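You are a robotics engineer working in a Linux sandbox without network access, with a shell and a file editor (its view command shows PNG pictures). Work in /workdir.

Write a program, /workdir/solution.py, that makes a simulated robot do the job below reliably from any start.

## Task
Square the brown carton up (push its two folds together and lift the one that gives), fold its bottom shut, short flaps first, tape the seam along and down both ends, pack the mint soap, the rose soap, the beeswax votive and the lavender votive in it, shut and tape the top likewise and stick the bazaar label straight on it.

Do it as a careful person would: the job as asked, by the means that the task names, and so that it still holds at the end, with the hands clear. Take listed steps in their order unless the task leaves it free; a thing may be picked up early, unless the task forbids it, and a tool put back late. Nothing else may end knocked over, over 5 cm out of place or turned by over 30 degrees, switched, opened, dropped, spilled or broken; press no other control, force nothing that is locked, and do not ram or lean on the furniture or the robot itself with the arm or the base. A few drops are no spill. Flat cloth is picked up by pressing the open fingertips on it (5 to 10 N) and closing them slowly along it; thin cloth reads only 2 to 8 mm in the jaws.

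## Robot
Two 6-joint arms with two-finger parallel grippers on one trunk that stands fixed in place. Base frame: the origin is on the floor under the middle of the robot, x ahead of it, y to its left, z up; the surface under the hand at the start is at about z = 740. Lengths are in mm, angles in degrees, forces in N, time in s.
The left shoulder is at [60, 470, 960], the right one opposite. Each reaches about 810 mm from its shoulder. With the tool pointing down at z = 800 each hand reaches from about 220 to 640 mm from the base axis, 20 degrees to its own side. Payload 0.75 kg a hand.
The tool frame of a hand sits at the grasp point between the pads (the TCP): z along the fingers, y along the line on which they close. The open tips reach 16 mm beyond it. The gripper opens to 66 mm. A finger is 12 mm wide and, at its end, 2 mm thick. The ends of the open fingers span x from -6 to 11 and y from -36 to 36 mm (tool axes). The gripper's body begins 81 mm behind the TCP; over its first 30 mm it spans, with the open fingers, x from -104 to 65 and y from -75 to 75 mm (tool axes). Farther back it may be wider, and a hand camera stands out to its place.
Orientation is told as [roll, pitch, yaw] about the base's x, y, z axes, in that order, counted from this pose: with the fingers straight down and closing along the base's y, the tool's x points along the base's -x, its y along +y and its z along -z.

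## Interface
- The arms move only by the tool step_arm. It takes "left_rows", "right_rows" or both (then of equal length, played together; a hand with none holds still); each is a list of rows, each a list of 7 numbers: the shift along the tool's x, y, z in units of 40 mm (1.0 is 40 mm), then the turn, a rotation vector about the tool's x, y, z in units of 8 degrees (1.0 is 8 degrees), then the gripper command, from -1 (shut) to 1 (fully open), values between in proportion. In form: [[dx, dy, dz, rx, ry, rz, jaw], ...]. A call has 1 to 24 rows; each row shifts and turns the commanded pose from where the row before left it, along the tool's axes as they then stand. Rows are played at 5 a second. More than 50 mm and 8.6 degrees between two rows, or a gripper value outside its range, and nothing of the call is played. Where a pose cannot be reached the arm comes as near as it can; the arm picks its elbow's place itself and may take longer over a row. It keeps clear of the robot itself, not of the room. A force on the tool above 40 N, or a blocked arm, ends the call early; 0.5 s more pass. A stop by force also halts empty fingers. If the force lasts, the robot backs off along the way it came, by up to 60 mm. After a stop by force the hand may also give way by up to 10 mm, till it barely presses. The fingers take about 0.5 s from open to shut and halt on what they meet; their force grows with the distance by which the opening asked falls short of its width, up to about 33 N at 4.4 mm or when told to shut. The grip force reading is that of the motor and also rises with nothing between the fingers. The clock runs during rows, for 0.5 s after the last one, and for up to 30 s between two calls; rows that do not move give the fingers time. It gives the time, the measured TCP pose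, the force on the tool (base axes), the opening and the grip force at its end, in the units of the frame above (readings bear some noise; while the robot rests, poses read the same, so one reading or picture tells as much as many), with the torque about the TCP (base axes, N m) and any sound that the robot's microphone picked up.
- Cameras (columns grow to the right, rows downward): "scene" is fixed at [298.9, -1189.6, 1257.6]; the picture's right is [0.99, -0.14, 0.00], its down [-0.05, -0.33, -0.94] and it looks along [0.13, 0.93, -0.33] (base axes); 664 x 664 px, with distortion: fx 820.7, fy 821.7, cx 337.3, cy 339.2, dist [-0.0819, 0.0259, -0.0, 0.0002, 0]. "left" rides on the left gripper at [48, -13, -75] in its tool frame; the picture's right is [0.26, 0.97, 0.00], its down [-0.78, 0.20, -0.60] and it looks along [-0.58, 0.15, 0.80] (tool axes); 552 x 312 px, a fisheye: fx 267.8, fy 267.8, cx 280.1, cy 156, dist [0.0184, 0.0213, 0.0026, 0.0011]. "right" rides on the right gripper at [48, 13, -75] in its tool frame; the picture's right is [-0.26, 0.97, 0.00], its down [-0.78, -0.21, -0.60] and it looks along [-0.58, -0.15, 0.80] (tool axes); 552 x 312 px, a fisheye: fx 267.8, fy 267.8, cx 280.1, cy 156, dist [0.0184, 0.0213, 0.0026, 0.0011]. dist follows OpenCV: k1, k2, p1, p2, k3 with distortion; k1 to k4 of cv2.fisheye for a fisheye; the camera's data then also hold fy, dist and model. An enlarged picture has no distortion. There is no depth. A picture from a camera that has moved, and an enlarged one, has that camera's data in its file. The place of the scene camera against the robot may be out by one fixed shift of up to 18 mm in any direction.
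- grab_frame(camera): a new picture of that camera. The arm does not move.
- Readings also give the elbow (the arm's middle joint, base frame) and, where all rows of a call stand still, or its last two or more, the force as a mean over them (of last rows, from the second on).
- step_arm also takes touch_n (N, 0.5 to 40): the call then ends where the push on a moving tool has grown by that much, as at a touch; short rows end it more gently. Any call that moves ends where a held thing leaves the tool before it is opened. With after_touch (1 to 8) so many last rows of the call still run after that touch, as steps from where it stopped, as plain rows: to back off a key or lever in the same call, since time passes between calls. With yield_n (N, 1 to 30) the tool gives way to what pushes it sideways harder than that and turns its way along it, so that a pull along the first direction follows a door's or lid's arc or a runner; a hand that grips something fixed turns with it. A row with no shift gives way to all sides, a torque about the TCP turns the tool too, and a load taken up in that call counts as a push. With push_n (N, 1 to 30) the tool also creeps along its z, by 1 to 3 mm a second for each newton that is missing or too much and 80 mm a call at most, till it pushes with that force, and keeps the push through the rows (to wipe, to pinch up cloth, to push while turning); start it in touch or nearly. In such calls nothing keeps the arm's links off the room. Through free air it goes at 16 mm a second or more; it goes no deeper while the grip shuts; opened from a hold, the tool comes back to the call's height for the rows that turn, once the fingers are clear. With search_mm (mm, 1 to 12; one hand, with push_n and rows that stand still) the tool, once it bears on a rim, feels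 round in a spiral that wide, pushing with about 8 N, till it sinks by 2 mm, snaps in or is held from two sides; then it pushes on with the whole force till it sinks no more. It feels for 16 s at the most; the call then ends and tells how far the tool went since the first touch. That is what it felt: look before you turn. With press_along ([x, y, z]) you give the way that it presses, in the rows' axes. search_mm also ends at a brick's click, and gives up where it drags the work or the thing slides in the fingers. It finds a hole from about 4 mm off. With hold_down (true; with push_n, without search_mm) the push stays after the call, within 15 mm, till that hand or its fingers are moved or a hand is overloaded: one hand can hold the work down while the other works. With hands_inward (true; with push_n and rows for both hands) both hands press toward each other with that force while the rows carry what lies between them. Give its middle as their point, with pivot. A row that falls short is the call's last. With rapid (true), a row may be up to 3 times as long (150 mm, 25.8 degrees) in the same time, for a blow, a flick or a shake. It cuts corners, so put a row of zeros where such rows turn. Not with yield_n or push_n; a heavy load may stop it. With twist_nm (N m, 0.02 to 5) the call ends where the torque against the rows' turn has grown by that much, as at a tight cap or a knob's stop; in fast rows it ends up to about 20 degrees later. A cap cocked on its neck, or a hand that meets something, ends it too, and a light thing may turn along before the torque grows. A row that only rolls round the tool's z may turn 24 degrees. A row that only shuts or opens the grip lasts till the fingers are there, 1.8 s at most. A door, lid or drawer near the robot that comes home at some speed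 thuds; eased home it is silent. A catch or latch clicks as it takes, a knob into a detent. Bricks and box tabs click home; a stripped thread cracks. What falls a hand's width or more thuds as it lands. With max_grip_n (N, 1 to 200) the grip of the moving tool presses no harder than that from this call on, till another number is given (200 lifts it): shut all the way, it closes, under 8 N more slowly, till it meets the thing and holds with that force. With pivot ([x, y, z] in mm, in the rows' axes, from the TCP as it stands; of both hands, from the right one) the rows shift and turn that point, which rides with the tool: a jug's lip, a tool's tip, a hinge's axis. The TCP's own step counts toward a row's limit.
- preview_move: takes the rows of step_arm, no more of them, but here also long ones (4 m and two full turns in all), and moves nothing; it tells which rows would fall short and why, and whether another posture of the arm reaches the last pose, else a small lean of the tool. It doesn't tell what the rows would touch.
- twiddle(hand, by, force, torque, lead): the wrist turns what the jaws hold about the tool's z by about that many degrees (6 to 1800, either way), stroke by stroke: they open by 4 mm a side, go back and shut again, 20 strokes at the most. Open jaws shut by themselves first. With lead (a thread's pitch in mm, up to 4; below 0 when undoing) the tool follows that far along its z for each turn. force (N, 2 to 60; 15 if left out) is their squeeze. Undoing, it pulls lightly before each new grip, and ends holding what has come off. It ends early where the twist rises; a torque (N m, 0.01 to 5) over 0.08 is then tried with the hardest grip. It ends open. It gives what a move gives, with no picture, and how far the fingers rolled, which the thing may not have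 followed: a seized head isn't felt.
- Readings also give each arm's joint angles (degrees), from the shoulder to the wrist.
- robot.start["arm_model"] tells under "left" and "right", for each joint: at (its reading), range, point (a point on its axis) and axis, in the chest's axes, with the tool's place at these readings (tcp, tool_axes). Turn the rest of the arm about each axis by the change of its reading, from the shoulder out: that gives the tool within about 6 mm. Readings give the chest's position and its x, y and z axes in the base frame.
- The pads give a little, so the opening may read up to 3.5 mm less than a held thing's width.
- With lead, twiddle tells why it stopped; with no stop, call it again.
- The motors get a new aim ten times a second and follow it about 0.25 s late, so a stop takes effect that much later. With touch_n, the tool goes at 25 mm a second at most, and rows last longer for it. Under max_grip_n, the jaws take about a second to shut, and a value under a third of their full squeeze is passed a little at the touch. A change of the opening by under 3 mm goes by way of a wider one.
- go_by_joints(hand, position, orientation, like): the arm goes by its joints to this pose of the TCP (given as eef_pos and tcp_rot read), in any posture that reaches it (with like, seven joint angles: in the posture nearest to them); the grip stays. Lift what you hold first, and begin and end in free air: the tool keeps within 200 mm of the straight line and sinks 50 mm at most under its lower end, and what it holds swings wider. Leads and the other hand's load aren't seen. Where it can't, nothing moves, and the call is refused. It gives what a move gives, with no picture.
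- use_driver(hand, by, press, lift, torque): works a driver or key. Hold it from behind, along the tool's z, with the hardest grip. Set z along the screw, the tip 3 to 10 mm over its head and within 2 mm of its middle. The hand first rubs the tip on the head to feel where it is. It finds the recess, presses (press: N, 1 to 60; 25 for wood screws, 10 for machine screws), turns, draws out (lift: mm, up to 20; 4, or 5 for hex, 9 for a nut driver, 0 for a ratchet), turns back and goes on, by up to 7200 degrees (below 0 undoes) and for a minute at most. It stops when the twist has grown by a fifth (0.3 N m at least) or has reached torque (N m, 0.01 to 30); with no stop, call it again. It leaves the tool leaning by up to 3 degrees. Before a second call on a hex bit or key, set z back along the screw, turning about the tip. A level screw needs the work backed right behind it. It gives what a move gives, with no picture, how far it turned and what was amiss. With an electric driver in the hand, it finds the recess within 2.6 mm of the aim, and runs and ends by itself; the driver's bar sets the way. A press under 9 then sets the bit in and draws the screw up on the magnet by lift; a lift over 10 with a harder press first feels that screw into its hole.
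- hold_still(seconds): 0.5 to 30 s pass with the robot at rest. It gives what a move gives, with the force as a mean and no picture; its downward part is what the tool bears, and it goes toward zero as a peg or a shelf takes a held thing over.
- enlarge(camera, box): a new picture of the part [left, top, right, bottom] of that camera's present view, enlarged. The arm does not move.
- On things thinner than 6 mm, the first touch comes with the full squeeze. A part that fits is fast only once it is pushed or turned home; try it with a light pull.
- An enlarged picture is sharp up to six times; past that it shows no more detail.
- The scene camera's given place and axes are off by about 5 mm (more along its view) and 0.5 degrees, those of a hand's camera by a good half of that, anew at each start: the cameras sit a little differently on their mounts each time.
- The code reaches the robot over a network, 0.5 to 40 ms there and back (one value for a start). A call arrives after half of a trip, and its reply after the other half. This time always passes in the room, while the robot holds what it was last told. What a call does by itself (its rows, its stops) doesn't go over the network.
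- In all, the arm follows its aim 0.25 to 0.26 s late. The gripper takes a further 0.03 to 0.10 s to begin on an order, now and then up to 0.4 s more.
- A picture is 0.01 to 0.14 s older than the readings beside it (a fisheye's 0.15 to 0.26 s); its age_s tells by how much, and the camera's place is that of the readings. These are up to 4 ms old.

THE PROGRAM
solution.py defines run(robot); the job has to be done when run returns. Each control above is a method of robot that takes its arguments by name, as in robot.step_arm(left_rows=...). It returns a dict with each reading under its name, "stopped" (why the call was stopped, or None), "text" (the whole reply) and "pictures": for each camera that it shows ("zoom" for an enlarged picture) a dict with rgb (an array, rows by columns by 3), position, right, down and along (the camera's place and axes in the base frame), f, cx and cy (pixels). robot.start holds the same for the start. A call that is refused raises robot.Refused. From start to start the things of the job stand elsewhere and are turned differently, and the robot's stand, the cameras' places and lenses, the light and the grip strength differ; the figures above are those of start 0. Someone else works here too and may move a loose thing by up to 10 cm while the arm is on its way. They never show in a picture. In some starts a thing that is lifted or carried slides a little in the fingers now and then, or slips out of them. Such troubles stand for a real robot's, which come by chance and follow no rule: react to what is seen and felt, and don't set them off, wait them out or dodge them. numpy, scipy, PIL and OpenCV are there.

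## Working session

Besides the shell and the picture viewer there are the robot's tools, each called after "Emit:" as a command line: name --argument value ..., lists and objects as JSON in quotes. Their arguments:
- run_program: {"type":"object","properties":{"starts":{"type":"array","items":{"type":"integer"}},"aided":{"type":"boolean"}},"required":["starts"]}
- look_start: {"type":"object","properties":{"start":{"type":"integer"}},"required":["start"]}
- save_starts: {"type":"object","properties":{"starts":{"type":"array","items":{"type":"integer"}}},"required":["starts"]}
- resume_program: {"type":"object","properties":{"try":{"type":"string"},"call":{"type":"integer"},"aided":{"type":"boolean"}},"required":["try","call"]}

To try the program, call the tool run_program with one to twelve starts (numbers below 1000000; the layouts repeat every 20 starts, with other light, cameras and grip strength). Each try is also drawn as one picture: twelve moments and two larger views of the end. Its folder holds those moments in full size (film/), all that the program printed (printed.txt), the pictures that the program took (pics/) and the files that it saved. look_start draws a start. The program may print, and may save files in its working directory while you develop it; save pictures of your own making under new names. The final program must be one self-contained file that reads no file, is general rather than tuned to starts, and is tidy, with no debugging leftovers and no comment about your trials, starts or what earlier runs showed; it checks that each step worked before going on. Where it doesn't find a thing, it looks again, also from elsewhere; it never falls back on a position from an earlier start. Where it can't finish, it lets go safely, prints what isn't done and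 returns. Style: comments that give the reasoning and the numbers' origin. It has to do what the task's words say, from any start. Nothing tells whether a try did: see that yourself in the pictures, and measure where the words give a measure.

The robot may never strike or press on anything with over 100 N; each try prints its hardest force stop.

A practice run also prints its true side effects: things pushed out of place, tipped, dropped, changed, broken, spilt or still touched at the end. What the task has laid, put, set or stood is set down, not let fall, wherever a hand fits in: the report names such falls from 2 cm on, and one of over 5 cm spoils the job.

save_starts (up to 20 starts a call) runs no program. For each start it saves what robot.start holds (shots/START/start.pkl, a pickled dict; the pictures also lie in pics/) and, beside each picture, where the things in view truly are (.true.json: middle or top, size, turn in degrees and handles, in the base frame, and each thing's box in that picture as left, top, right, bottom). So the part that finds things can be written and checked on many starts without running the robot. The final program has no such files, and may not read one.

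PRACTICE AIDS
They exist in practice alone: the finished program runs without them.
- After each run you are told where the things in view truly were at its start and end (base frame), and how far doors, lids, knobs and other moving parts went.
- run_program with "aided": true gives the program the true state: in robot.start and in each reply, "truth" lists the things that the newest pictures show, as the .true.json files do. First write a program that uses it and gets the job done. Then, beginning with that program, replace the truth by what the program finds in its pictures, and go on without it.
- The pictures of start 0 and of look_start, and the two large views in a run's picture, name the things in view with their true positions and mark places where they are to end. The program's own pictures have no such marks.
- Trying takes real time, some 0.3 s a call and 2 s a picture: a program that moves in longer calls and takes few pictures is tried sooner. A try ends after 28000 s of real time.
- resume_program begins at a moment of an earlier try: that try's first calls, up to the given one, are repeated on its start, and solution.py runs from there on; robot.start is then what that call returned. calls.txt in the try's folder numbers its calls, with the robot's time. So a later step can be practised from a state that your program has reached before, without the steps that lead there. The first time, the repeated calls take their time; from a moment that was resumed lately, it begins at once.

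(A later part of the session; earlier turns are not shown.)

```bash
cd /workdir && cat fin/08open.py
```

```text
# ---------------------------------------------------------------- squaring the carton and standing it up

OVERBEND = 139.0      # a crease springs back by about 40 %, so the walls are pressed to their stop at 135


def flat_outline(place, margin=0.0):
    return block(level(place, TABLE_Z), place[2], vec(LONG + WIDE, 2 * (HINGES[1] + FLAP), 0) + 2 * margin)


def folds_apart(a, b):
    """How far the flat carton's two folds are from each other at two places."""
    return sum(norm(level(a - b, 0) + (heading(a[2]) - heading(b[2])) * s * (LONG + WIDE) / 2) for s in (1, -1))


def dragged(place, spot, stroke):
    """The flat carton's places as a spot of it is drawn along; friction resists turning as if at 130 mm out."""
    places = [place]
    for _ in range(6):
        lever = np.cross(Z, turn(Z, places[-1][2]) @ spot)
        spin = lever @ stroke / 6 / (130 ** 2 + spot @ spot)
        places.append(places[-1] + stroke / 6 - lever * spin + Z * math.degrees(spin))
    return places


def fold_arc(left_fold, u, skew):
    """Where the right fold is when the walls stand at that angle."""
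    return left_fold + u * (LONG + WIDE * cosd(skew)) + Z * WIDE * sind(skew)


def at_fold(foot, R, height):
    """A leaning hand whose lower fingertip stands on the table, opened till the upper one is that high over foot.

    A flat carton gives only if it is pushed within a millimetre or two of its creases' axes; pushed
    at its boards' outer corners, it locks. The arm is not that exact, but the table and the jaws are.
    """
    across = R[:, 1] * np.sign(R[2, 1])
    span = height / across[2]
    return tip_row(foot + Z * height - across * span / 2, R, max(span - 5, SHUT))      # each tip is 2.5 thick


class Opener(Mover):
    """Turns the flat carton into a tube that stands with its bottom flaps up."""

    def squaring_plans(self, place, least):
        """The left and the right hand's ways to square the carton at a place; None if worth less than least."""
        u, found = heading(place[2]), []
        for skip, offset in product(((), tuple(GOODS)), (0, -25, 25)):
            fold = level(place, TABLE_Z) - u * (LONG + WIDE) / 2 + np.cross(Z, u) * offset
            options = {"left": [], "right": []}
            for lean, roll, yaw in product((32, 27, 37), (90, -90), (0, -15, 15, -30, 30)):
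                merit = -abs(yaw) / 5 - abs(lean - 32) / 2 - abs(offset) / 15 - 5 * len(skip) / 4
                # Each hand leans from outside, the left one more in the end, to clear the rising wall.
                R, end = aim(place[2] + yaw, lean, roll), aim(place[2] + yaw, 43, roll)
                options["left"].append(([at_fold(fold - u * 6 + Z * z, R, BOARD) for z in (70, 0)]
                                        + [at_fold(fold + Z * 12, end, BOARD)], merit))
                R, height = aim(place[2] + 180 + yaw, lean, roll), BOARD + WIDE * sind(2)
                options["right"].append(([at_fold(fold + u * (LONG + WIDE + 7) + Z * z, R, height) for z in (70, 0)]
                                         + [at_fold(fold_arc(fold, u, skew), R, height) for skew in (45, 90, OVERBEND)], merit))
            plans = [self.choose(hand, options[hand], 12, ("flat", "carton", *skip), 12) for hand in SIDE]
            if all(plans) and min(plan.worth for plan in plans) > least:
                found.append(plans)
        return max(found, key=lambda plans: plans[0].worth + plans[1].worth, default=None)

    def standing_plan(self, lying):
        """The right hand's way to pinch the upper bottom flap, let the tube hang from it and stand it on the spot."""
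        az, hinge = lying.yaw + 90, lying.hinge(1)
        hang = vec(max(hinge[0] - 18, 350), np.clip(hinge[1], -260, -130), 990)
        goal = self.spot + heading(SEAM - 90) * (WIDE + BOARD) / 2 + Z * (TABLE_Z + 2 * HINGES[1] + FLAP)
        options = []
        for lean, roll, side in product((85, 77, 69), (90, -90), (0, -15, 15, -30, 30)):
            def pose(p, az, lean):
                return Row(p - aim(az, lean)[:, 2] * FLAP / 2, aim(az, lean, roll) @ turn(Y, side))
            # The hand comes in slanting, over the robot's stand. The hanging tube bends the crease by 5 degrees.
            ahead = hinge - heading(az) * 68
            options.append(([pose(ahead + Z * 50, az, 66), pose(ahead - Z * 8, az, 66), pose(hinge, az, lean),
                             pose(hinge + Z * 50, az, lean), pose(hinge + (hang - hinge) * 0.8 + Z * 8, az, 55),
                             pose(hang, az, -5), pose(goal + Z * 30, SEAM - 90, -5), pose(goal + Z * 2, SEAM - 90, -5),
                             pose(goal + Z * 62, SEAM - 90, 5)],
                            -abs(side) / 5 - (85 - lean) / 4))
        return self.choose("right", options, 60, ("flat", "carton", *GOODS), 15)

    def squaring_place(self):
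        """The nearest place for the flat carton at which both hands can square it, and their plans for that."""
        here = self.places["flat carton"]
        others = [vec(*place) for place in product(range(380, 481, 25), range(-320, -139, 20), range(-110, -59, 10))]
        fixed = footprint(self.room["tape gun"] + self.room["label"])
        for place in [here] + sorted(others, key=lambda other: folds_apart(other, here)):
            least = -9 if place is here else 2      # a drag falls short, so it aims at a clearly better place
            if place is not here and apart(fixed, [flat_outline(place)]).min() < 20:
                continue
            left_fold = level(place, 0) - heading(place[2]) * (LONG + WIDE) / 2
            standing = self.standing_plan(Carton.lying(*left_fold[:2], place[2], 80))
            if standing and standing.worth > least and (plans := self.squaring_plans(place, least)):
                return place, plans
        raise Trouble("there is no place where both hands can square the carton")

    def drag(self, goal, kept_free):
        """One stroke toward the goal with the open fingertips pressed on the flat carton."""
        place, options = self.places["flat carton"], []
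        fixed = footprint(self.room["tape gun"] + self.room["label"])
        nearest = min(apart(fixed, [flat_outline(place)]).min(), 12)
        for a, b in product(range(-150, 151, 50), (-40, 0, 40)):      # on the walls, which do not give
            spot = vec(a, b, 0)
            start, end = (level(x, TABLE_Z + 12) + turn(Z, x[2]) @ spot for x in (place, goal))
            for share in (1.15, 0.6):
                stroke = (end - start) * share
                places = dragged(place, spot, stroke)
                if min(apart(fixed, [flat_outline(x)]).min() for x in places) >= nearest - 2:
                    for lean in (5, 20, 35):
                        R = aim(azimuth(start - shoulder("right")), lean)
                        way = [tip_row(tip, R, OPEN) for tip in (start + Z * 50, start, start + stroke)]
                        options.append((way, -folds_apart(places[-1], goal) / 2 - lean / 5, places))
        plan = self.choose("right", [option[:2] for option in options], OPEN, ("flat", *GOODS))
        if plan is None:
            raise Trouble("the flat carton cannot be drawn nearer")
        places = next(places for way, _, places in options if way is plan.way)
        swept = [flat_outline(x, 10) for x in places]
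        for name in self.in_the_way(swept, [plan]):
            self.clear_away(name, swept + kept_free)
        self.park("left")
        _, start, end = self.begin(plan, "drag the carton")
        self.move("right", Row(start.p + Z * 8))
        self.feel("right", -Z, 24, step=2, lag=2)
        z = self.right.at[2]
        self.move("right", Row(level(start.p, z), push=-Z * 7), STAY, Row(level(end.p, z)), STAY,
                  Row(push=NIL), Row(end.p + Z * 50), speed=60)
        self.note("flat carton", places[-1])
        self.find("flat carton", [self.look_at("right", level(self.places["flat carton"], TABLE_Z), 380)])

    def hemmed_in(self):
        """The goods that no hand could take well once the carton stands on its spot."""
        flat = self.room.pop("flat carton")
        self.room["carton"] = Carton.standing(*self.spot[:2], SEAM, 90, 0, -30, 0, -30, 90, 90, 90, 90).boxes()
        best = {name: next(self.grip_plans(name), [None])[0] for name in GOODS}
        self.room["flat carton"] = flat
        del self.room["carton"]
        return [name for name, plan in best.items() if plan is None or plan.gap < 8 or plan.worth < 2]

    def lay_ready(self):
        """Brings the flat carton to where it can be squared, with the goods out of the way; gives the plans."""
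        tried = set()
        for _ in range(10):
            place, plans = self.squaring_place()
            behind = unit(level(-plans[0].way[0].R[:, 2], 0))
            kept_free = [block(self.spot, SEAM, (LONG + 70, WIDE + 70, 1)), flat_outline(place, 10),
                         block(plans[0].way[0].p + behind * 50, azimuth(behind), (120, 70, 1))]
            if place is not self.places["flat carton"]:
                self.drag(place, kept_free)
                continue
            for name in self.in_the_way(kept_free[:1], plans):
                self.clear_away(name, kept_free)
            for name in sorted(set(self.hemmed_in()) - tried):
                tried.add(name)
                self.relocate(name, kept_free)
            self.park(*SIDE)
            self.begin(plans[0], "reach the left fold")
            self.begin(plans[1], "reach the right fold")
            if self.find("flat carton", [self.look(hand) for hand in SIDE]) < 8 and all(
                    norm(self.arms[plan.hand].p - plan.way[0].p) < 1 for plan in plans):
                return plans
        raise Trouble("the flat carton could not be laid ready")

    def push_open(self, left, right, u, skew):
        """Pushes the right fold toward the left one, which a fingertip stops, and lifts it round its arc."""
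        L, R = self.left, self.right
        start = right.way[1].p - u * 7 - fold_arc(NIL, u, 2)
        flat = (right.way[1].p - left.way[1].p) @ u - 9      # between the hands, once both touch
        self.move("left", Row(left.way[1].p + Z * 8), speed=50)
        self.feel("left", -Z, 20, step=2, lag=2)
        planted = L.at
        if skew < 6:
            self.move("right", Row(right.way[1].p + Z * 12), Row(right.way[1].p - Z * 3, push=-Z * 3), STAY, speed=50)
            touch = R.at[2]
            self.move("right", Row(level(R.p, touch - 0.5)))
            for _ in range(6):      # pressed on the table, the fingertip would not slide
                if R.at[2] < touch + 0.6:
                    self.move("right", Row(R.p + Z * 0.8))
            for _ in range(6):
                before = R.at
                self.move("right", Row(R.p - u * 6, push=-Z * 2 - u * 3), may_stop=True)
                if (R.at - L.at) @ u < flat + 3 and (before - R.at) @ u < 3:
                    break
            start = R.at - fold_arc(NIL, u, 2)
        else:      # a fold that is already up does not lock, and gives way unfelt
            beside = fold_arc(start, u, skew) + (u * cosd(skew / 2) + Z * sind(skew / 2)) * 20
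            self.move("right", Row(beside + Z * 40), Row(beside))

        def arc(angle, force):
            """The fingertip stays in the notch between the fold's boards if it presses along the short wall."""
            inward = -u * cosd(angle) - Z * sind(angle)
            return Row(fold_arc(start, u, angle) + inward * min(2, angle / 20), push=inward * force)

        def lift(force, *angles, stay=STAY):
            nonlocal start
            before, way = L.at, [arc(max(angle, skew), force) for angle in angles]
            held = [stay._replace(push=u * 0.8 * force * cosd(angles[-1]))] * len(way)
            stop = self.together({"left": held, "right": way}, may_stop=True)
            start = start + u * min((L.at - before) @ u, 0)      # the carton follows as the left arm gives way
            return stop or (L.at - planted) @ u > 8      # or the left fingertip has ridden over its fold

        # The creases need 10 N along the carton to give, up to about 30 degrees, and then less and less.
        if lift(6, 2, 10) or lift(13, 10, 14, 14) or lift(12, 22, 30) or lift(8, 38, 45) or (R.at - L.at) @ u > flat - 30:
            self.together({"left": [Row(push=NIL)], "right": [Row(right.way[1].p + Z * 3, push=NIL)]})
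            self.together({plan.hand: [plan.way[0]] for plan in (left, right)})
            return
        lift(6, 52, 60)
        lift(5, 70, 80, stay=Row(L.p + left.way[2].p - left.way[1].p - u * 6, left.way[2].R))
        lift(5, 87, 95)
        self.move("left", Row(push=NIL), Row(L.p - L.R[:, 2] * 50), Row(L.p - u * 110 + Z * 150), speed=120)
        # Past upright, the fingertip's height alone sets the angle.
        there = np.linspace(95, OVERBEND, 6)
        self.move("right", *(arc(angle, 4) for angle in there), STAY, STAY, *(arc(angle, 0) for angle in there[::-1]),
                  Row(arc(90, 0).p + Z * 45), speed=50)

    def see_lying(self, *skews):
        """Finds the tube as it lies on a long wall; gives the place that it would have if it were flat."""
        c = self.carton
        fold = c.wall(3) - c.R[:, 0] * LONG / 2
        looks = ("right", 30, 50), ("left", -40, 45), ("right", 70, 30)
        if not self.see_tube(Carton.lying, [vec(*fold[:2], c.yaw, skew) for skew in skews], (20, 20, 8, 12), looks):
            raise Trouble("the carton is not seen lying")
        c = self.carton
        return level(c.wall(3) + c.R[:, 0] * WIDE / 2, c.yaw)

    def square(self):
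        """Opens the flat carton till it stays nearly square by itself."""
        for _ in range(6):
            if self.carton is None:
                plans, skew = self.lay_ready(), 2.0
            else:
                self.park("left")
                place, skew = self.see_lying(80, 45, 15, 3), self.carton.skew
                if skew > 72:
                    return
                self.note("flat carton", place)
                plans = self.squaring_plans(place, -30)
                if plans is None:
                    break
                self.park("right")
                for plan in plans:
                    rise = Z * WIDE * sind(skew) * (plan.hand == "right")
                    self.go(plan.hand, plan.way[0]._replace(p=plan.way[0].p + rise), plan.qs[0])
            place = self.places["flat carton"]
            self.forget("flat carton")
            self.note_carton(Carton.lying(*(place - heading(place[2]) * (LONG + WIDE) / 2)[:2], place[2], 80))
            self.push_open(*plans, heading(place[2]), skew)
        raise Trouble("the carton does not stay square")

    def stand_up(self):
        """Stands the squared tube on the spot, bottom flaps up."""
        for _ in range(3):
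            lying = self.carton
            if lying.stands:
                return
            way = self.begin(self.standing_plan(lying), "pinch the carton's flap")
            self.move("right", Row(jaw=60), *way[1:3], speed=100)
            self.move("right", Row(jaw=SHUT), STAY, STAY, max_grip_n=200)
            self.move("right", *way[3:7], speed=100)
            self.move("right", way[7], speed=40)
            self.move("right", Row(jaw=45), STAY, way[8])
            self.note_carton(Carton.standing(*self.spot[:2], SEAM, lying.skew, *[0] * 8))
            try:
                self.see_carton()
            except Trouble:
                self.note_carton(lying)
                self.see_lying(lying.skew)
        raise Trouble("the carton could not be stood up")
```

```bash
cd /workdir && cat fin/09flaps.py fin/12label.py
```

```text
# ---------------------------------------------------------------- folding the flaps

# A fingertip's path as (inward, up) from the crease of a flap that is half over, with a lean that clears the crease.
PRESSING = [(62, 50, 74), (62, 34, 66), (60, 18, 58), (58, 4, 52)]
# Two fingertips press the bent long flaps down along their arcs: (above the seam, opening, force).
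SHUTTING = [(100, OPEN, 0), (52, OPEN, 0), (32, OPEN, 6), (18, 52, 13), (6, 42, 20), (2, 40, 26)]
END_LOOKS = ("right", SEAM, 55), ("right", 90, 40), ("right", 40, 30)


def gathering(c, k, along, R, inward):
    """A fingertip's way to push a long flap that leans outward in by so much, and back; that takes under 3 N."""
    outside = 52 * sind(c.folds[k]) / cosd(c.folds[k])
    marks = (outside - 35, 100, 0), (outside - 30, 52, 0), (outside - 4, 52, 0), (inward, 50, 3), (inward, 50, 3), (-25, 55, 0), (-35, 105, 0)
    return [tip_row(c.by_hinge(k, far, up, along), R, SHUT, -c.out(k) * force) for far, up, force in marks]


def pointing(az, direction, roll):
    """Tool axes that are rolled about the level line at az, and then swung to point along direction."""
    axis = np.cross(heading(az), direction)
    return from_rotvec(axis / max(norm(axis), 1e-9) * math.degrees(math.asin(min(1, norm(axis))))) @ aim(az, 90, roll)


def clamping(hand, swing, centre, yaw, roll, lean, gap=0.0, force=10.0):
    """A shut fingertip on the middle of an end wall, pressing toward the other hand; unless level, it is swung aside."""
    az = yaw + 180 * (hand == "left")
    R = pointing(az, aim(az - swing * (lean < 90), lean)[:, 2], roll)
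    return tip_row(centre - heading(az) * (LONG / 2 + BOARD + gap), R, SHUT, heading(az) * force)


class Folder(Opener):
    """Folds the flaps of the standing carton, and shifts it or turns it over."""

    def edge_plan(self, hand, k, last):
        """A finger's way to lie nearly level on a flap's top edge and push it to the fold last; an inward one goes on down.

        The hand comes at a slant if its reach asks for that.
        """
        c, options = self.carton, []
        first, ahead = min(c.folds[k], 40), -c.out(k) * np.sign(last)
        force = 10 if k % 2 else 7      # what buckles a flap that wide, and half as much again
        # The finger's lower edge has to slope against the drag, which friction alone does not manage.
        slopes = (16, 9, 2) if last > 0 else (12, 9)
        for along, yaw, slope, roll in product((0, -15, 15), range(-60, 61, 10), slopes, (0, 180)):
            def mark(tip, lean, push=0):
                return tip_row(tip, aim(azimuth(ahead) + yaw, lean, roll), SHUT, -Z * push)

            def on_edge(fold, lift, push=0):
                # The finger's lower edge begins 6 below its tip, and lies level at a lean of 72.
                beyond = np.interp(fold, (first, max(first, 15) + 0.1, 41), (16, 22, 10)) if last > 0 else 18
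                tip = (c.on_flap(k, fold, FLAP, along) + turn(Z, yaw) @ ahead * beyond / cosd(yaw)
                       + Z * (6 + beyond * sind(slope) + lift))
                return mark(tip, 72 + slope * cosd(yaw), push)
            way = [on_edge(first, 35), on_edge(first, 9)]
            way += [on_edge(fold, 0, force) for fold in np.linspace(first, last, int(abs(last - first) / 10) + 2)]
            if last > 0:
                aside = along + 10 * np.tan(math.radians(yaw))
                down = [(c.by_hinge(k, inward, up, aside), lean) for inward, up, lean in PRESSING]
                way += [mark(*each, force + more) for each, more in zip(down, (0, 0, 2, 4))]
                way += [way[-1], *(mark(*each) for each in down[-2::-1]), mark(down[0][0] + Z * 55, down[0][1])]
            else:
                way += [way[-1], *(on_edge(last * share, 0) for share in (0.8, 0.6)), on_edge(last * 0.6, 65)]
            options.append((way, -abs(along) / 10 - abs(yaw) / 5 - abs(slope - slopes[0]) * (2 if first < -8 else 0.5)))
        return self.choose(hand, options, SHUT, (f"carton flap {k}",), 10)

    def bend(self, hand, k, last=40):
        """Bends a flap by its top edge; it springs half way back.

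        Pushed from the side, the light carton would slide or shear; pressed from above, the table holds it.
        """
        arm, plan = self.arms[hand], self.edge_plan(hand, k, last)
        if plan is None or plan.worth < -18 or norm((self.carton.p - self.spot)[:2]) > 60:
            self.carry(False)
            plan = self.edge_plan(hand, k, last)
        self.park(*set(SIDE) - {hand})
        way = self.begin(plan, "bend a flap")
        self.move(hand, way[1])
        self.settle(hand)
        off = arm.at[2] - way[2].p[2] if self.feel(hand, -Z, 18, step=2, lag=2) else 0.0
        # The height that was felt holds for as long as the finger lies on the edge.
        rows = [row._replace(p=row.p + Z * off * (row.R @ Z @ way[0].R @ Z > 0.9999)) for row in way[2:]]
        if self.move(hand, *rows, speed=35, may_stop=True):
            self.move(hand, Row(arm.p + Z * 40), way[-1])
        self.park("left")

    def crease_short(self, k):
        """Squeezes a bent short flap against its own wall. It springs back by 45 %, and so comes to lie level."""
        c, options = self.carton, []
        az, first, r = azimuth(c.out(k)), c.folds[k], 43
        marks = [(r * sind(first) - 3, 80, OPEN), (r * sind(first) - 3, r * cosd(first) + 12, OPEN)]
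        marks += [(r * sind(fold), r * cosd(fold) + 2, OPEN) for fold in np.linspace(first, 110, 5)]
        marks += [(33, -28, 45), (21, -37, 26), (9, -40, 10)]      # the inner fingertip, and the opening
        for roll, side, along in product((90, -90), (0, -10, 10), (0, -12, 12)):
            R = aim(az, 0, roll) @ turn(Y, side)
            options.append(([tip_row(c.by_hinge(k, inward - jaw / 2, up, along), R, jaw) for inward, up, jaw in marks],
                            -abs(side) / 10 - abs(along) / 10))
        way = self.begin(self.choose("right", options, OPEN, (f"carton flap {k}", "carton wall")), "crease a short flap")
        self.move("right", *way[1:], STAY, STAY, speed=70)
        self.move("right", *way[-2:-6:-1], Row(way[0].p + Z * 5), speed=70)

    def fold_short_flaps(self):
        for k in (0, 2):
            for _ in range(6):
                fold = self.carton.folds[k]
                if fold > 84:      # any higher, and the long flaps jam on it
                    break
                if fold < 38:      # any steeper, and the fingertip would push the carton along the table
                    if k and self.carton.yaw % 360 > SEAM + 6:      # the right wrist could not follow
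                        self.centre()
                    self.bend("right" if k else "left", k)
                    self.see_carton({k: 45}, {k: 20}, {})
                else:
                    self.crease_short(k)
                    self.see_carton({k: 92}, {k: 68}, {k: 150}, {k: 92, 2 - k: 92}, {})
            if self.carton.folds[k] <= 84:
                raise Trouble("a short flap does not stay down")

    def gather(self):
        """Both hands push the spread long flaps upright against each other."""
        for inward in (16, 26, 34):
            c, pairs = self.carton, []
            if min(c.folds[[1, 3]]) > -9:
                return
            self.park(*SIDE)
            for along in (20, 40):
                options = [(gathering(c, 1, -along, aim(c.yaw - 90 + yaw, lean, roll), inward), -abs(yaw) / 5 - abs(lean - 60) / 2)
                           for yaw, lean, roll in product((0, -15, 15, 30), (52, 60, 68), (0, 180))]
                right = self.choose("right", options, SHUT, ("carton",))
                options = [(gathering(c, 3, along, aim(c.yaw + 90 + yaw, lean, roll), inward), -yaw / 3 - abs(lean - 60) / 2 - along / 10)
                           for yaw, lean, roll in product(range(25, 70, 10), (52, 60, 68), (0, 180))]
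                left = self.choose("left", options, SHUT, ("carton",))
                pairs += [(left, right)] * bool(left and right)
            self.in_step(pairs, "push the long flaps upright")
            self.park("left")
            self.see_carton({1: 5, 3: 5}, {1: 15, 3: -15}, {1: -15, 3: 15})

    def bend_long_flaps(self):
        """Bends both long flaps till they stay so far over that two fingertips can press them down together."""
        self.gather()
        for k, hand in ((3, "left"), (1, "right")):
            for _ in range(3):
                if self.carton.folds[k] < 40:
                    self.bend(hand, k)
                    self.see_carton({k: 46}, {k: 20}, {})

    def in_step(self, pairs, what):
        """Plays the best pair of the two hands' plans."""
        plans = max(pairs, key=lambda pair: pair[0].worth + pair[1].worth, default=[None])
        self.together({hand: self.begin(plan, what)[1:] for hand, plan in zip(SIDE, plans)}, speed=35)

    def shut_long_flaps(self):
        """Shuts both long flaps; the left hand stays to hold them down, with a fingertip on either side of the seam."""
        for _ in range(3):
            self.bend_long_flaps()
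            if min(self.carton.folds[[1, 3]]) > 33:
                self.centre()
                c = self.carton
                options = [([tip_row(c.top + c.out(0) * 50 + Z * up, aim(c.yaw + 180 - yaw, lean, roll), jaw, -Z * force)
                             for up, jaw, force in SHUTTING], -abs(yaw - 10) / 3 - abs(lean - 55) / 3 + roll / 90)
                           for yaw, lean, roll in product((0, 10, 20), (45, 55, 65), (0, 180))]
                way = self.begin(self.choose("left", options, OPEN, ("carton",), other=self.other("left")), "shut the long flaps")
                self.move("left", *way[1:], STAY, speed=30)
                if min(self.see_carton({1: 90, 3: 90}, {1: 90, 3: 55}, {1: 55, 3: 90}, looks=END_LOOKS).folds[[1, 3]]) > 78:
                    return
                self.let_up("left")
                self.park("left")
                self.see_carton({1: 46, 3: 46})
        raise Trouble("the long flaps could not be shut")

    def let_up(self, *hands):
        for hand in hands:
            if self.arms[hand].push.any():
                self.move(hand, Row(push=NIL), Row(self.arms[hand].p + Z * 70), speed=80)

    def clamp_plans(self, ways, over):
        """Both hands' plans, the best pair of those that ways(hand, sense, swing, lean, roll) gives for either sense."""
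        # The right wrist cannot point along the seam, and the left one has to keep off the robot's stand.
        slants = {"left": [(0, 72), (15, 72), (30, 72)] + [(40, 58)] * (not over), "right": [(33, 60)]}
        pairs = [[self.choose(hand, [(ways(hand, sense, *slant, roll), -slant[0] / 2)
                                     for slant, roll in product(slants[hand], range(-180, 180, 30))],
                              SHUT, ("carton",), 30 if over else 10) for hand in SIDE] for sense in (1, -1)[:1 + over]]
        pairs, what = [pair for pair in pairs if all(pair)], "turn the carton over" if over else "shift the carton"
        if not pairs:
            raise Trouble(f"no way is found to {what}")
        self.park(*SIDE)
        return {plan.hand: self.begin(plan, what) for plan in max(pairs, key=lambda pair: min(plan.worth for plan in pair))}

    def carry(self, over):
        """Takes the carton between two fingertips and slides it to the spot; with over, turns it over on the way."""
        c = self.carton
        grasp = level(c.p, c.p[2] - 34 if over else c.p[2] + 5)      # by its centre of mass
        goal = level(self.spot, TABLE_Z + c.top[2] - grasp[2] + 1 if over else grasp[2])

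        def way(hand, sense, swing, lean, roll):
            end = roll + 180 * sense * SIDE[hand] * over
            marks = [(grasp + Z * 60, c.yaw, roll, lean, 35, 0), (grasp, c.yaw, roll, lean, 25, 0),
                     (grasp, c.yaw, roll, lean, 0, 0), (grasp, c.yaw, roll, lean, 0, 10 if over else 6)]
            if over:      # in the air, the tips point at each other and roll as one
                marks += [(grasp + Z * 50, c.yaw, roll, lean)] + [(vec(415, -170, 945), 95, each, 90) for each in np.linspace(roll, end, 7)]
                marks += [(goal + Z * 50, SEAM, end, lean)]
            marks += [(goal, SEAM, end, lean, 0, 10 if over else 6), (goal, SEAM, end, lean, 0, 0),
                      (goal, SEAM, end, lean, 25, 0), (goal + Z * 80, SEAM, end, lean, 35, 0)]
            return [clamping(hand, swing, *mark) for mark in marks]

        ways = self.clamp_plans(way, over)
        self.together({hand: each[1:] for hand, each in ways.items()})
        folds = np.roll(c.folds, 4) if over else c.folds
        self.note_carton(Carton.standing(*goal[:2], SEAM, 180 - c.skew if over else c.skew, *folds))
        self.park("left")
        self.see_carton(*[{}, dict(enumerate(c.folds))][:1 + over])

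    def centre(self):
        """Brings the carton back to where the gun reaches both of its ends."""
        for _ in range(4):
            off = self.carton.p - self.spot
            if abs(off[0]) < 16 and abs(off[1]) < 22 and abs(wrap(self.carton.yaw - SEAM)) < 6:
                return
            self.carry(False)
        raise Trouble("the carton could not be brought to its spot")


# ---------------------------------------------------------------- the label

LABEL_Z, LABEL_LONG, LABEL_LEAN = 815.0, 114.0, 70.0
LABEL_ASIDE = 25.0      # the leaflet shows it lengthwise, a little to one side of the seam
LABEL_BITE = 16.0       # how far over its edge the fingertips go


def peeling(place, R):
    """The way to pinch the label's free edge and to peel it up and back off its feeder."""
    d = heading(place[2])
    edge = level(place, LABEL_Z) - d * LABEL_LONG / 2
    marks = (-50, 40), (-15, 0), (LABEL_BITE, 0), (6, 15), (-20, 60), (-55, 165)
    return [tip_row(edge + d * along + Z * up, R) for along, up in marks]


def label_box(x):
    """The label by its middle, its azimuth and the angle at which it hangs."""
    return [Box(x[:3], turn(Z, x[3]) @ turn(Y, x[4]), vec(LABEL_LONG, 76, 0.6) / 2)]


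class Labeller(Packer):
    """The left hand lays the label on; the right one rubs it down."""

    def __init__(self, robot):
        super().__init__(robot)
        self.pinch = None      # once the label is peeled: the tool's axes against it, the posture for laying it, and where it was

    def on_top(self, along, up):
        return self.carton.top + self.carton.R @ vec(along, -LABEL_ASIDE, up)

    def laying(self, R):
        """The label hangs down by 35 degrees, so its far end lands first, and the rest is rolled on."""
        return [tip_row(self.on_top(along, up), turn(Z, self.carton.yaw + 180) @ R)
                for along, up in ((30, 150), (30, 60), (37, 35), (43, 12), (70, 16), (95, 55))]

    def peeling_plan(self):
        """(plan, the tool's axes against the label, the posture for laying it); a far label is pinched at a slant."""
        place, found = self.places["label"], []
        for roll, side in product((90, -90), range(-40, 41, 10)):
            R = aim(0, LABEL_LEAN, roll) @ turn(Y, side)
            peel = self.choose("left", [(peeling(place, turn(Z, place[2]) @ R), 0)], 36, ("label",), 12)
            lay = self.choose("left", [(self.laying(R), 0)], 16, ("carton flap",), 12)
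            if peel and lay:      # the less the hand turns between the two, the less the label swings
                found.append((min(peel.worth, lay.worth) - abs(side) / 4 - norm(peel.qs[-1] - lay.qs[0]) / 10, peel, R, lay.qs[0]))
        if not found:
            raise Trouble("the left hand does not reach the label")
        return max(found, key=lambda each: each[0])[1:]

    def peel_label(self):
        self.park("right")
        for _ in range(3):
            self.find("label")
            peel, R, like = self.peeling_plan()
            self.go("left", peel.way[0]._replace(jaw=36), peel.qs[0])
            # From here it shows nearly edge on: enough to tell that it is still there, not to measure it.
            place = self.places["label"]
            middle = np.stack(np.meshgrid((-35, -15, 5, 25), (-24, -8, 8, 24)), -1) @ turn(Z, place[2]).T[:2]
            if (self.look("left").sample("white", middle + level(place, LABEL_Z)) < 0.3).mean() > 0.2:
                continue
            self.move("left", peel.way[1])
            self.settle("left")
            self.move("left", peel.way[2], Row(jaw=SHUT), STAY, STAY, STAY, max_grip_n=200)
            self.move("left", *peel.way[3:], speed=40)
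            self.left.load = np.array([[*(Z * 16 + R.T @ vec(cosd(35), 0, -sind(35)) * far), 45] for far in (25, 55, 85)])
            self.pinch = R, like, self.places.pop("label")
            return
        raise Trouble("the label could not be taken")

    def see_label(self, middle, hang):
        """How far the label at about that place is turned against the seam; None if it is not there."""
        for slant in (25, 10):
            view = self.look_at("right", middle, 280, self.carton.yaw, slant)
            found = fit(lambda x: [(view, "white", label_box(x), ())], np.r_[middle, self.carton.yaw + 180, hang],
                        (12, 12, 2 + hang / 5, 8, 1 + hang / 3), (24, 16, 10, 6, 4, 3))
            if sound(found):
                return found.x[3] - self.carton.yaw - 180
        return None

    def rubbing_plan(self):
        options = [([tip_row(self.on_top(along, up), aim(self.carton.yaw + yaw, lean, roll), 44)
                     for along, up in ((-12, 70), (-12, 0), (-52, 0))], -abs(yaw) / 3)
                   for yaw, lean, roll in product((0, -15, -30), (15, 25, 35), (0, 180))]
        return self.choose("right", options, 44, ("carton",), other=self.other("right"))

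    def lay_label(self):
        """Lays the label on the carton, and lets go of it while the right hand holds it down."""
        for _ in range(3):
            if self.pinch is None:
                self.peel_label()
            R, like, feeder = self.pinch
            self.see_carton()
            self.park("right")
            self.go("left", self.laying(R)[0], like, 120)
            askew = self.see_label(self.on_top(-5, 129), 35)
            if askew is not None:
                break
            self.left.load, self.pinch = NO_LOAD, None
            self.note("label", feeder)
        else:
            raise Trouble("the label does not come off its feeder")
        way = self.laying(turn(Z, -askew) @ R)
        self.move("left", *way[:2], speed=50)
        self.settle("left")
        self.move("left", *way[2:4], speed=40)
        self.left.load = NO_LOAD
        above, down, _ = self.begin(self.rubbing_plan(), "hold the label down")
        self.move("right", Row(down.p + Z * 12), down, Row(push=-Z * 7), STAY, speed=50)
        # The lower finger is glued to the label, and comes off only while that is held down.
        self.move("left", Row(jaw=16), STAY, STAY, *way[4:], speed=30)
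        self.park("left")
        self.move("right", Row(push=NIL), above)

    def rub_label(self):
        above, down, _ = self.begin(self.rubbing_plan(), "rub the label down")
        for end in (64, -42):
            far = down.p + self.carton.R[:, 0] * end
            self.move("right", Row(down.p + Z * 10), down, Row(push=-Z * 6), Row(far), STAY, Row(push=NIL), Row(far + Z * 30), speed=40)
        self.move("right", above)
        askew = self.see_label(self.on_top(0, 1), 0)
        if askew is None or abs(askew) > 10:
            raise Trouble("the label does not lie straight on the carton")
```

```bash
cd /workdir && cat fin/10tape.py; cat all.py; cat mk.sh; cat dev.py
```

```text
# ---------------------------------------------------------------- taping

GUN_Z = 769.0      # the middle of the lying gun, about which the next two points are given
GRIP, ROLLER = vec(-48, -17.3, -5), vec(141.5, -50.5, 0)
GUN_LEAN, GUN_DROOP = 42.0, 11.0      # lifted, the gun sinks between the pads till its handle meets the palm
GUN_SAG = vec(0, -0.35, -0.2, 0, 0, 0)
GUN_BALLS = np.array([(36, 9, 0, 58), (135, -45, 0, 32), (95, -25, 0, 32), (-140, -17, 0, 20), (-100, -17, 0, 20)], float)

# The roller's way as (along the seam, above the top, the gun's tilt, forces along and down); its radius is 12.
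# Tape sticks only to a wall that the roller meets first, and the blade clears the far corner only from -60 on.
END_WALL, TAPE_DOWN = LONG / 2 + BOARD, 52.0      # the leaflet shows the tape half way down the ends
STRIP_START = [(-150, 20, 15), (-145, -TAPE_DOWN, 15), (-122, -TAPE_DOWN, 15), (-122, -10, 12)]
STRIP_MIDDLE = [(-50, 5, -8, 1, 4), (0, 5, -15, 1, 4), (90, 5, -15, 1, 4), (88, 6, -60, 0, 2)]
STRIP_END = [(122, 0, -62), (122, -45, -62), (152, -45, -60), (160, 30, -52), (140, 70, -40)]
CREEP = 5.0      # pressed on a wall, the gun creeps sideways between the pads by 0 to 10 mm, always to the same side


def gun_way(place):
    """The right hand's way to the lying gun's handle, from behind, and up with it."""
    p, R = level(place, GUN_Z) + turn(Z, place[2]) @ GRIP, aim(place[2], GUN_LEAN, 180)
    return [Row(p - R[:, 2] * 70 + Z * 30, R, 50), Row(p - R[:, 2] * 40, R), Row(p, R), Row(p + Z * 75, R)]


def gun_in_hand(x):
    """The gun's middle and axes in the tool's frame, from the grip's place on it and the tool's turns against it."""
    axes = (from_rotvec(vec(x[4], 0, x[5])) @ aim(0, x[3], 180)).T
    return -axes @ x[:3], axes


def tape_contrast(view, c):
    """By what share the colour along the strip differs from the card's on both sides; NaN where it is not seen.

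    Bare card gives under 0.05. Tape gives 0.3 to 0.8, and down to 0.1 where glare bleaches it.
    """
    marks = np.r_[np.arange(-TAPE_DOWN, -7, 3) - END_WALL, np.arange(-105, 106, 3), np.arange(7, TAPE_DOWN + 1, 3) + END_WALL]
    along, down = np.clip(marks, -END_WALL, END_WALL), np.maximum(np.abs(marks) - END_WALL, 0)
    middles = c.top + np.outer(along, c.R[:, 0]) - np.outer(down, Z)
    across = np.add.outer((-36, -13, 13, 36), np.arange(-4, 5))      # the tape is 48 wide, and the seam is left out
    pixels = view.pixels(middles[:, None] + np.outer(across, c.R[:, 1]))
    colours = [sample(np.where(view.blind, np.nan, np.log(channel + 10)), pixels) for channel in cv2.split(np.float32(view.rgb))]
    bands = np.median(np.reshape(colours, (3, len(marks), *across.shape)), -1)
    facing = (down == 0) | (np.sign(along) * ((view.p - middles) @ c.R[:, 0]) > 60)
    return np.where(facing, norm((bands @ vec(-0.5, 0.5, 0.5, -0.5)).T), np.nan)


class Taper(Folder):
    """Works the tape gun with the right hand."""

    def __init__(self, robot):
        super().__init__(robot)
        self.gun, self.gun_place = gun_in_hand(vec(*GRIP, GUN_LEAN + GUN_DROOP, 0, 0)), None
        self.mark, self.aside = None, 0.0      # where the roller is wanted, and how far across the seam to aim for that
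        self.flaws = []

    def fit_gun(self):
        """How the gun sits in the fingers; a strong grip lets it droop less."""
        arm, view = self.right, self.look("right")

        def model(x):
            p, R = gun_in_hand(x)
            p, R = arm.at + arm.axes @ (p - R @ Z * GUN_Z), arm.axes @ R
            return [(view, colour, moved(boxes, p, R), moved(screens, p, R)) for colour, boxes, screens in KINDS["tape gun"].parts]

        return max((fit(model, (*GRIP, GUN_LEAN + droop, 0, 0), (8, 1, 4, 6, 2, 2)) for droop in (GUN_DROOP, 5, -1)),
                   key=lambda found: found.share)

    def see_gun_in_hand(self):
        """Notes how the gun sits in the fingers; tells whether it is there."""
        arm, found = self.right, self.fit_gun()
        self.gun = p, R = gun_in_hand(found.x)
        arm.load = np.column_stack([p + GUN_BALLS[:, :3] @ R.T, GUN_BALLS[:, 3]])
        return 16 < arm.opening < 28 and found.count > 20

    def take_gun(self):
        for _ in range(4):
            self.find("tape gun")
            place = self.places["tape gun"]
            self.begin(self.choose("right", [(gun_way(place), 0)], 50, ("tape gun",)), "grip the tape gun")
            if self.find("tape gun", [self.look("right")]) > 12 or norm(self.right.p - gun_way(place)[0].p) > 1:
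                continue
            way = gun_way(self.places["tape gun"])
            self.move("right", way[1], speed=80)
            self.settle("right")
            self.move("right", way[2], speed=80)
            self.move("right", Row(jaw=SHUT), STAY, STAY, STAY, max_grip_n=200)
            if 16 < self.right.opening < 28:      # the handle is 22 thick
                self.right.bias = self.right.bias + GUN_SAG
                if not self.move("right", way[3], STAY, speed=80, may_stop=True) and self.see_gun_in_hand():
                    self.gun_place = self.places["tape gun"] if self.gun_place is None else self.gun_place
                    self.forget("tape gun")
                    return
                self.move("right", way[2])
                self.drop_gun()
            self.move("right", Row(jaw=50), STAY, *way[1::-1])
        raise Trouble("the tape gun could not be taken")

    def drop_gun(self):
        self.right.bias, self.right.load = self.right.bias - GUN_SAG, NO_LOAD

    def put_gun(self):
        """Lays the gun where it was. Its nose lands first, and it turns level between the pads."""
        p, R = self.gun
        grip = -R.T @ p
        way = gun_way(self.gun_place + level(turn(Z, self.gun_place[2]) @ (grip - GRIP), 0))
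        if self.right.opening > 10:      # else it has slipped out
            self.begin(self.choose("right", [([way[3]], 0)], 22), "lay the tape gun down")
            self.move("right", Row(way[2].p + Z * ((grip - GRIP)[2] + 9)), speed=60)
            self.feel("right", -Z, 21, lag=2)
            self.move("right", Row(jaw=50), STAY, STAY)
            self.drop_gun()
            self.move("right", Row(self.right.p + Z * 6), *way[1::-1], speed=80)
        else:
            self.drop_gun()
        self.note("tape gun", self.gun_place)
        self.find("tape gun", [self.look("right")])

    def rolling(self, along, up, tilt, push_along=0.0, push_down=0.0):
        """The tool's pose for a mark of the roller's way."""
        e, (p, R) = self.carton.out(1) @ turn(Z, 90), self.gun
        nose, back = e * sind(tilt) - Z * cosd(tilt), -e * cosd(tilt) - Z * sind(tilt)
        axes = np.column_stack([nose, back, np.cross(nose, back)]) @ R.T
        roller = self.carton.top + e * along + np.cross(Z, e) * self.aside + Z * up
        return Row(roller - axes @ (p + R @ ROLLER), axes, SHUT, e * push_along - Z * push_down)

    def roller(self, p, R):
        """The roller's place as (along, across, up) with the gun sitting like that in the fingers."""
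        return (self.right.at + self.right.axes @ (p + R @ ROLLER) - self.carton.top) @ self.carton.R

    def roll(self, *marks, speed=50.0):
        """Takes the roller through the marks, and gives its place."""
        way = []
        for a, b in zip([self.mark, *marks], marks):
            # The gun turns about its roller, which straight legs of the tool follow only if they are short.
            a, b = (np.pad(vec(*mark), (0, 5 - len(mark))) for mark in (a, b))
            way += [self.rolling(*mark) for mark in np.linspace(a, b, int(abs(a[2] - b[2]) / 6) + 2)[1:]]
        self.move("right", *way, speed=speed)
        self.mark = marks[-1]
        return self.roller(*self.gun)

    def steer(self):
        """Aims the roller back over the seam; tape that runs over 17 mm beside it does not hold."""
        found = self.fit_gun()
        off = self.roller(*gun_in_hand(found.x) if sound(found) else self.gun)[1]
        self.aside -= np.clip(off + CREEP, -12, 12)

    def press_wall(self, mark, opening):
        """Presses the roller on an end wall till the handle prises the jaws 1 mm apart; gives the mark for that.

        The tape needs about 3 N. The force reading cannot tell that, but the grip gives way at about 4.
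        """
        along, up, tilt = mark
        for force in np.arange(3, 15, 1.25):
            # Where the gun lies flat, it tips as the grip gives, and its roller would sink.
            mark = along, up + force / 2 * (tilt < 0), tilt, -force * np.sign(along)
            self.roll(mark, mark, speed=30)
            if self.right.opening > opening + 1:
                break
        return mark

    def holding_plan(self, strip):
        """The left hand's way to press the carton down behind the roller, clear of the gun at the far wall."""
        c = self.carton
        points, radii = arm_balls("right", strip.qs[-len(strip.qs) // 3::2], self.right.balls(22))
        other = points.reshape(-1, 3), np.tile(radii, len(points))
        options = []
        for along, yaw, lean, roll in product((35, 15, -5), range(0, 60, 10), (45, 55, 65), (180, 0)):
            R = aim(c.yaw + 90 + yaw, lean, roll)
            options.append(([tip_row(c.by_hinge(3, inward, up, along), R, SHUT, -Z * force)
                             for inward, up, force in ((-20, 60, 0), (58, 25, 0), (58, 3, 0), (58, 3, 13))], along / 10))
        return self.choose("left", options, SHUT, ("carton",), other=other)

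    def is_taped(self):
        """Whether the tape runs without a gap from one end wall to the other."""
        c, shown = self.carton, False
        if min(c.folds[[1, 3]]) < 78:
            return False
        for right, left in ((0, 165), (-30, 135)):
            for hand, toward, end in (("right", right, -1), ("left", left, 1)):
                self.park(*set(SIDE) - {hand})
                view = self.look_at(hand, c.top + c.R[:, 0] * END_WALL * end, 270, c.yaw + toward, 52)
                contrast = tape_contrast(view, c)
                beside = np.pad(contrast, 3, "edge")      # a narrow gap is blurred, but still shows as a dip
                shown |= (contrast > 0.09) & ~(contrast < 0.55 * np.minimum(beside[:-6], beside[6:]))
            if shown.all():
                return True
        return False

    def seal(self):
        """Shuts the long flaps and tapes them; a strip with a gap is covered by another."""
        for _ in range(4):
            if self.is_taped():
                return
            self.shut_long_flaps()
            self.take_gun()
            self.lay_strip()
            self.put_gun()
            self.park("left")
            self.see_carton({}, {1: 45, 3: 45}, looks=END_LOOKS)
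        if min(self.carton.folds[[1, 3]]) < 78:
            raise Trouble("the tape does not hold the flaps")
        if not self.is_taped():
            self.flaws.append("one strip of tape has a gap")

    def lay_strip(self):
        """Lays tape from the near end wall over the seam and down the far one, while the left hand holds the carton."""
        self.aside, marks = -CREEP, STRIP_START + STRIP_MIDDLE + STRIP_END
        plan = self.choose("right", [([self.rolling(*mark) for mark in marks], 0)], 22, ("carton",))
        self.begin(plan, "run the tape gun over the carton")
        hold = self.holding_plan(plan)
        if hold is None or not self.see_gun_in_hand():
            raise Trouble("the tape cannot be laid")
        self.heard, self.mark = "", STRIP_START[0]
        self.roll(STRIP_START[1], speed=80)
        self.settle("right")
        opening = self.right.opening
        force = self.press_wall(STRIP_START[2], opening)[3]
        wall = self.roll((*STRIP_START[3], force), speed=30)[0]
        # Pressed on the wall, the roller jumps forward as it tops the corner. It is set down close to that.
        for up in range(-6, 25, 3):
            if self.roll((STRIP_START[3][0], up, 10, force))[0] > wall + 14:
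                break
        self.roll((-98, up, 8), (-98, 5, 5, 0, 4), (-96, 5, 5, 0, 4), speed=25)
        self.steer()
        self.roll(*STRIP_MIDDLE[:2])
        # Half the strip holds the flaps while the left hand moves round behind the roller.
        self.move("left", Row(push=NIL), Row(self.left.p + Z * 30), speed=80)
        self.go("left", hold.way[0], hold.qs[0])
        self.roll(*STRIP_MIDDLE[2:])
        self.steer()
        self.move("left", *hold.way[1:], STAY)
        top = max(self.roll((92, 6, -60, 1, 2))[2], 8)
        for along in range(96, 150, 4):
            if top - self.roll((along, 6, -60, 1, 2))[2] > 5:
                break
        # The roller has dropped off the corner. The tape bridges the gap only if the wall is met close below that.
        up = -11 - self.roll((along, 0, -62))[2]
        self.steer()
        along, up, *rest = self.press_wall((STRIP_END[0][0], up, -62), opening)
        self.roll((along, up - 48, *rest), speed=20)
        self.roll(*STRIP_END[2:], speed=60)
        # The tape rips as it comes off the roll and snaps where it ends; the carton is not let go while it hangs on it.
        if self.heard.rfind("snap") <= self.heard.rfind("rip"):
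            self.roll((120, 130, -30), speed=60)
        self.move("left", Row(push=NIL), *hold.way[1::-1], speed=80)
@guarded
def run(b):
    steps=b.steps(); first=getattr(b,'done',0)
    for i,(what,step) in list(enumerate(steps))[first:]:
        def logged():
            try: step()
            except Trouble as e: log(f'[{b.n}] trouble in',what,':',e); raise
        b.stage=what
        if b.t>2700: raise KeyboardInterrupt('time')
        try: b.attempt(logged)
        except (Trouble,KeyboardInterrupt) as e:
            if not (7<=i<=10 or i==12): raise
            log(f'[{b.n}] SKIP',what,e); b.snap('skip',b.carton.p+Z*20,250); b.let_go()
        b.done=i+1; b.__dict__.pop('gun_fit',None)
        if i in (3,6,11,12): b.tell(what)
        if 7<=i<=10:
            t=b.truth.get(what[9:],{}); c=b.carton; log(f'[{b.n}] t={b.t:.0f}',what,(vec(*t.get('centre',NIL))-c.p)@c.R,'yaw',round(wrap(t.get('yaw',0)-c.yaw)),'tilt',t.get('tilt'))
        if i in (4,10,12,14): b.snap(what[-6:].replace(' ',''),b.carton.p+Z*20,200)
        b.save(str(i))
    log(f'[{b.n}] t={b.t:.0f} DONE')
traced('is_taped',lambda s,a,r:r)
traced('press_wall',lambda s,a,r:r[3])
traced('steer',lambda s,a,r:round(s.aside))
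traced('fit_gun',lambda s,a,r:(r.x.round(),round(r.share,2)))
traced('see_packed',lambda s,a,r:r)
traced('see_label',lambda s,a,r:(r,s.carton.yaw,s.carton.top,{k:v for k,v in s.truth.get('bazaar label',{}).items() if k in('centre','yaw','tilt')}))
for _n in ('bend','crease_short','carry','push_open','lay_strip','peel_label','take','pull_apart'):
    def _w(name):
        f=getattr(Dev,name)
        def g(s,*a,**k):
            s.count=getattr(s,'count',{}); key=(s.stage,name,a[:2] if name=='bend' else a[:1] if name=='take' else 0); s.count[key]=s.count.get(key,0)+1
            if s.count[key]>dict(carry=5,lay_strip=3,crease_short=5,take=5).get(name,3): raise KeyboardInterrupt(name)
            log(f'  [{s.n}]',name,*[x for x in a if isinstance(x,(str,int,bool))]); return f(s,*a,**k)
        setattr(Dev,name,g)
    _w(_n)
_roll=Dev.roll
def _r(s,*m,**k):
    h=len(s.heard); w=_roll(s,*m,**k); s.tr=getattr(s,'tr',[])+[(s.n,m[-1],w.round(),s.right.opening,s.heard[h:].strip())]; pickle.dump(s.tr,open('tape.pkl','wb')); return w
Dev.roll=_r
_tc=tape_contrast
def tape_contrast(v,c):
    d=_tc(v,c); log('    contrast',v.hand,*[f'{np.nanmin(x)*100:.0f}/{np.isnan(x).sum()}' if np.isfinite(x).any() else '-' for x in (d[:15],d[15:86],d[86:])]); return d
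#!/bin/bash
# mk.sh exp.py [checkpoint file]
(cat fin/*.py dev.py; echo "STATE = '$([ -n "$2" ] && cat $2)'"; cat $1) > solution.py; python3 -m py_compile solution.py && echo ok $2


import pickle, base64, time, zlib
np.set_printoptions(suppress=True, linewidth=200, precision=1)
LOG = open('log.txt', 'w'); REC = open('rec.pkl', 'wb'); VIEWS = open('views.pkl', 'wb')
def log(*a): print(*a, file=LOG, flush=True)
Base = [c for c in list(globals().values()) if isinstance(c, type) and issubclass(c, Body)][-1]
class Dev(Base):
    def __init__(s, robot):
        s.n = 0; s.truth = {}; s.fresh = set(); s.stage = ''; s.t = 0
        for t in robot.start.get('truth') or []: s.truth[t['name']] = t
        super().__init__(robot)
    def call(s, name, **k):
        s.n += 1
        r = super().call(name, **k); s.t = r.get('t', s.t)
        pickle.dump((s.n, name, k, {a: x for a, x in r.items() if a not in ('pictures', 'arm_model', 'text')}), REC); REC.flush()
        if r.get('pictures'): s.fresh = set(t['name'] for t in r.get('truth') or [])
        for t in r.get('truth') or []: s.truth[t['name']] = t
        if set((r.get('heard') or 'rip').split(', ')) - {'rip'}: log(f'  [{s.n}] heard', r['heard'])
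        for a in r:
            if 'out of reach' in a: log(f'  [{s.n}] SHORT',a[:5],r[a][:90])
        if r.get('stopped'): log(f'  [{s.n}] STOP', r['stopped'][:80])
        if name == 'grab_frame' and k['camera'] != 'scene':
            h = k['camera']
            pickle.dump(dict(n=s.n, stage=s.stage, hand=h, pic=r['pictures'][h], truth=copy.deepcopy(s.truth), fresh=s.fresh,
                             arms={a.hand: (a.reading, a.opening, np.concatenate(a.errors)) for a in s.arms.values()}), VIEWS); VIEWS.flush()
        return r
    def fit_carton(s, *a):
        f = super().fit_carton(*a); log(f'   [{s.n}] see', f.x.round()[:8], round(f.share, 2), f.count); return f
    def begin(s, plan, what):
        if plan and (plan.gap < 3 or plan.worth < -16 or what.startswith('set')):
            z = plan.way[0].R[:, 2]; log(f'   [{s.n}] {plan.hand} {what}: gap {plan.gap:.0f} worth {plan.worth:.0f} az {azimuth(z):.0f} lean {np.degrees(np.arccos(-z[2])):.0f}')
        return super().begin(plan, what)
    def save(s, tag):
        """checkpoint for resume"""
        d = {k: v for k, v in s.__dict__.items() if k not in ('robot', 'arms', 'left', 'right', 'room', 'views')}
        plain = lambda v: ('Carton', v.__dict__) if isinstance(v, Carton) else ('Box', tuple(v)) if isinstance(v, Box) else ('Errors', tuple(v)) if isinstance(v, Errors) else ('Row', tuple(v)) if isinstance(v, Row) else ('', v)
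        state = ({k: plain(v) for k, v in d.items()}, {n: [plain(x) for x in bs] for n, bs in s.room.items()}, {h: {k: plain(v) for k, v in a.__dict__.items()} for h, a in s.arms.items()})
        open(f'ck_{s.n}_{tag}.txt', 'w').write(base64.b64encode(zlib.compress(pickle.dumps(state))).decode())
    def load(s, text):
        def full(kind, v):
            if kind == 'Carton': c = Carton.__new__(Carton); c.__dict__.update(v); return c
            return globals()[kind](*v) if kind else v
        d, room, arms = pickle.loads(zlib.decompress(base64.b64decode(text)))
        s.__dict__.update({k: full(*v) for k, v in d.items()}); s.room.clear(); s.room.update({n: [full(*x) for x in bs] for n, bs in room.items()})
        for h, a in s.arms.items(): a.__dict__.update({k: full(*v) for k, v in arms[h].items()}); a.read(s.robot.start)
    def snap(s, name, centre, half=230):
        if not hasattr(s, 'scene'): s.scene = {k: v for k, v in s.call('grab_frame', camera='scene')['pictures']['scene'].items() if k != 'rgb'}
        c = s.scene; d = centre - vec(*c['position']); d = vec(d @ c['right'], d @ c['down'], d @ c['along']); px = d[:2] / d[2] * c['f'] + vec(c['cx'], c['cy'])
        r = min(c['f'] * half / norm(d), 331); px = np.clip(px, r, 663 - r)
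        im = s.call('enlarge', camera='scene', box=[int(a) for a in (*(px - r), *(px + r))])['pictures']['zoom']['rgb']
        cv2.imwrite(f's{s.n:03d}_{name}.jpg', np.asarray(im)[..., ::-1])
    def tell(s, tag=''):
        T = s.truth; g = lambda n, k='now': T.get('brown carton ' + n, {}).get(k, np.nan)
        log(f'[{s.n}] t={s.t:.0f} {tag} | inside', np.array(g('inside', 'centre')), g('inside', 'yaw'), 'tilt', g('inside', 'tilt'), 'walls', [g(n + ' wall') for n in ('left', 'right', 'back')],
            'bottom', [g(n + ' bottom flap') for n in ('left', 'right', 'front', 'back')], 'top', [g(n + ' top flap') for n in ('left', 'right', 'front', 'back')])
def guarded(f):
    def run(robot):
        b = Dev(robot)
        if STATE: b.load(STATE)
        try: f(b)
        except Trouble as e: log(f'[{b.n}] TROUBLE', b.stage, e); b.snap('trouble', vec(420, -200, 820), 380)
        except KeyboardInterrupt as e: log(f'[{b.n}] CAP',b.stage,e); b.snap('cap', vec(420, -200, 820), 300)
        except Exception: import traceback; log(traceback.format_exc()[-900:])
    return run
def guninfo(b, tag=''):
    t = b.truth['red tape gun']; a = b.right; p, R = b.gun; f = getattr(b, 'gun_fit', None)
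    log(f'[{b.n}] gun', tag, 'fresh', 'red tape gun' in b.fresh, 'true in tool', a.axes.T @ (vec(*t['centre']) - a.at), 'fit', p, f and (f.x, round(f.share, 2), f.count), 'o', a.opening)
    log('     ', {k: v for k, v in t.items() if k not in ('name', 'box')})
def traced(name,fmt):
    f=getattr(Dev,name)
    def g(s,*a,**k):
        h=len(s.heard); r=f(s,*a,**k); log(f'    [{s.n}]',name,fmt(s,a,r),s.heard[h:].count('rip') if name!='lay_strip' else ''); return r
    setattr(Dev,name,g)
def unfolded(b,v):
    c=b.carton; s,u=np.meshgrid(np.arange(-200,200,.5),np.arange(-60,60,.5))
    P=c.top+np.clip(s,-113.4,113.4)[...,None]*c.R[:,0]+u[...,None]*c.R[:,1]-Z*np.maximum(np.abs(s)-113.4,0)[...,None]
    px=v.pixels(P).astype(np.float32); im=cv2.remap(v.rgb[...,::-1],px[...,0],px[...,1],cv2.INTER_CUBIC)
    for x in range(-180,201,20): cv2.putText(im,str(x),((x+200)*2-10,10),0,.3,(0,0,0))
    return im
```

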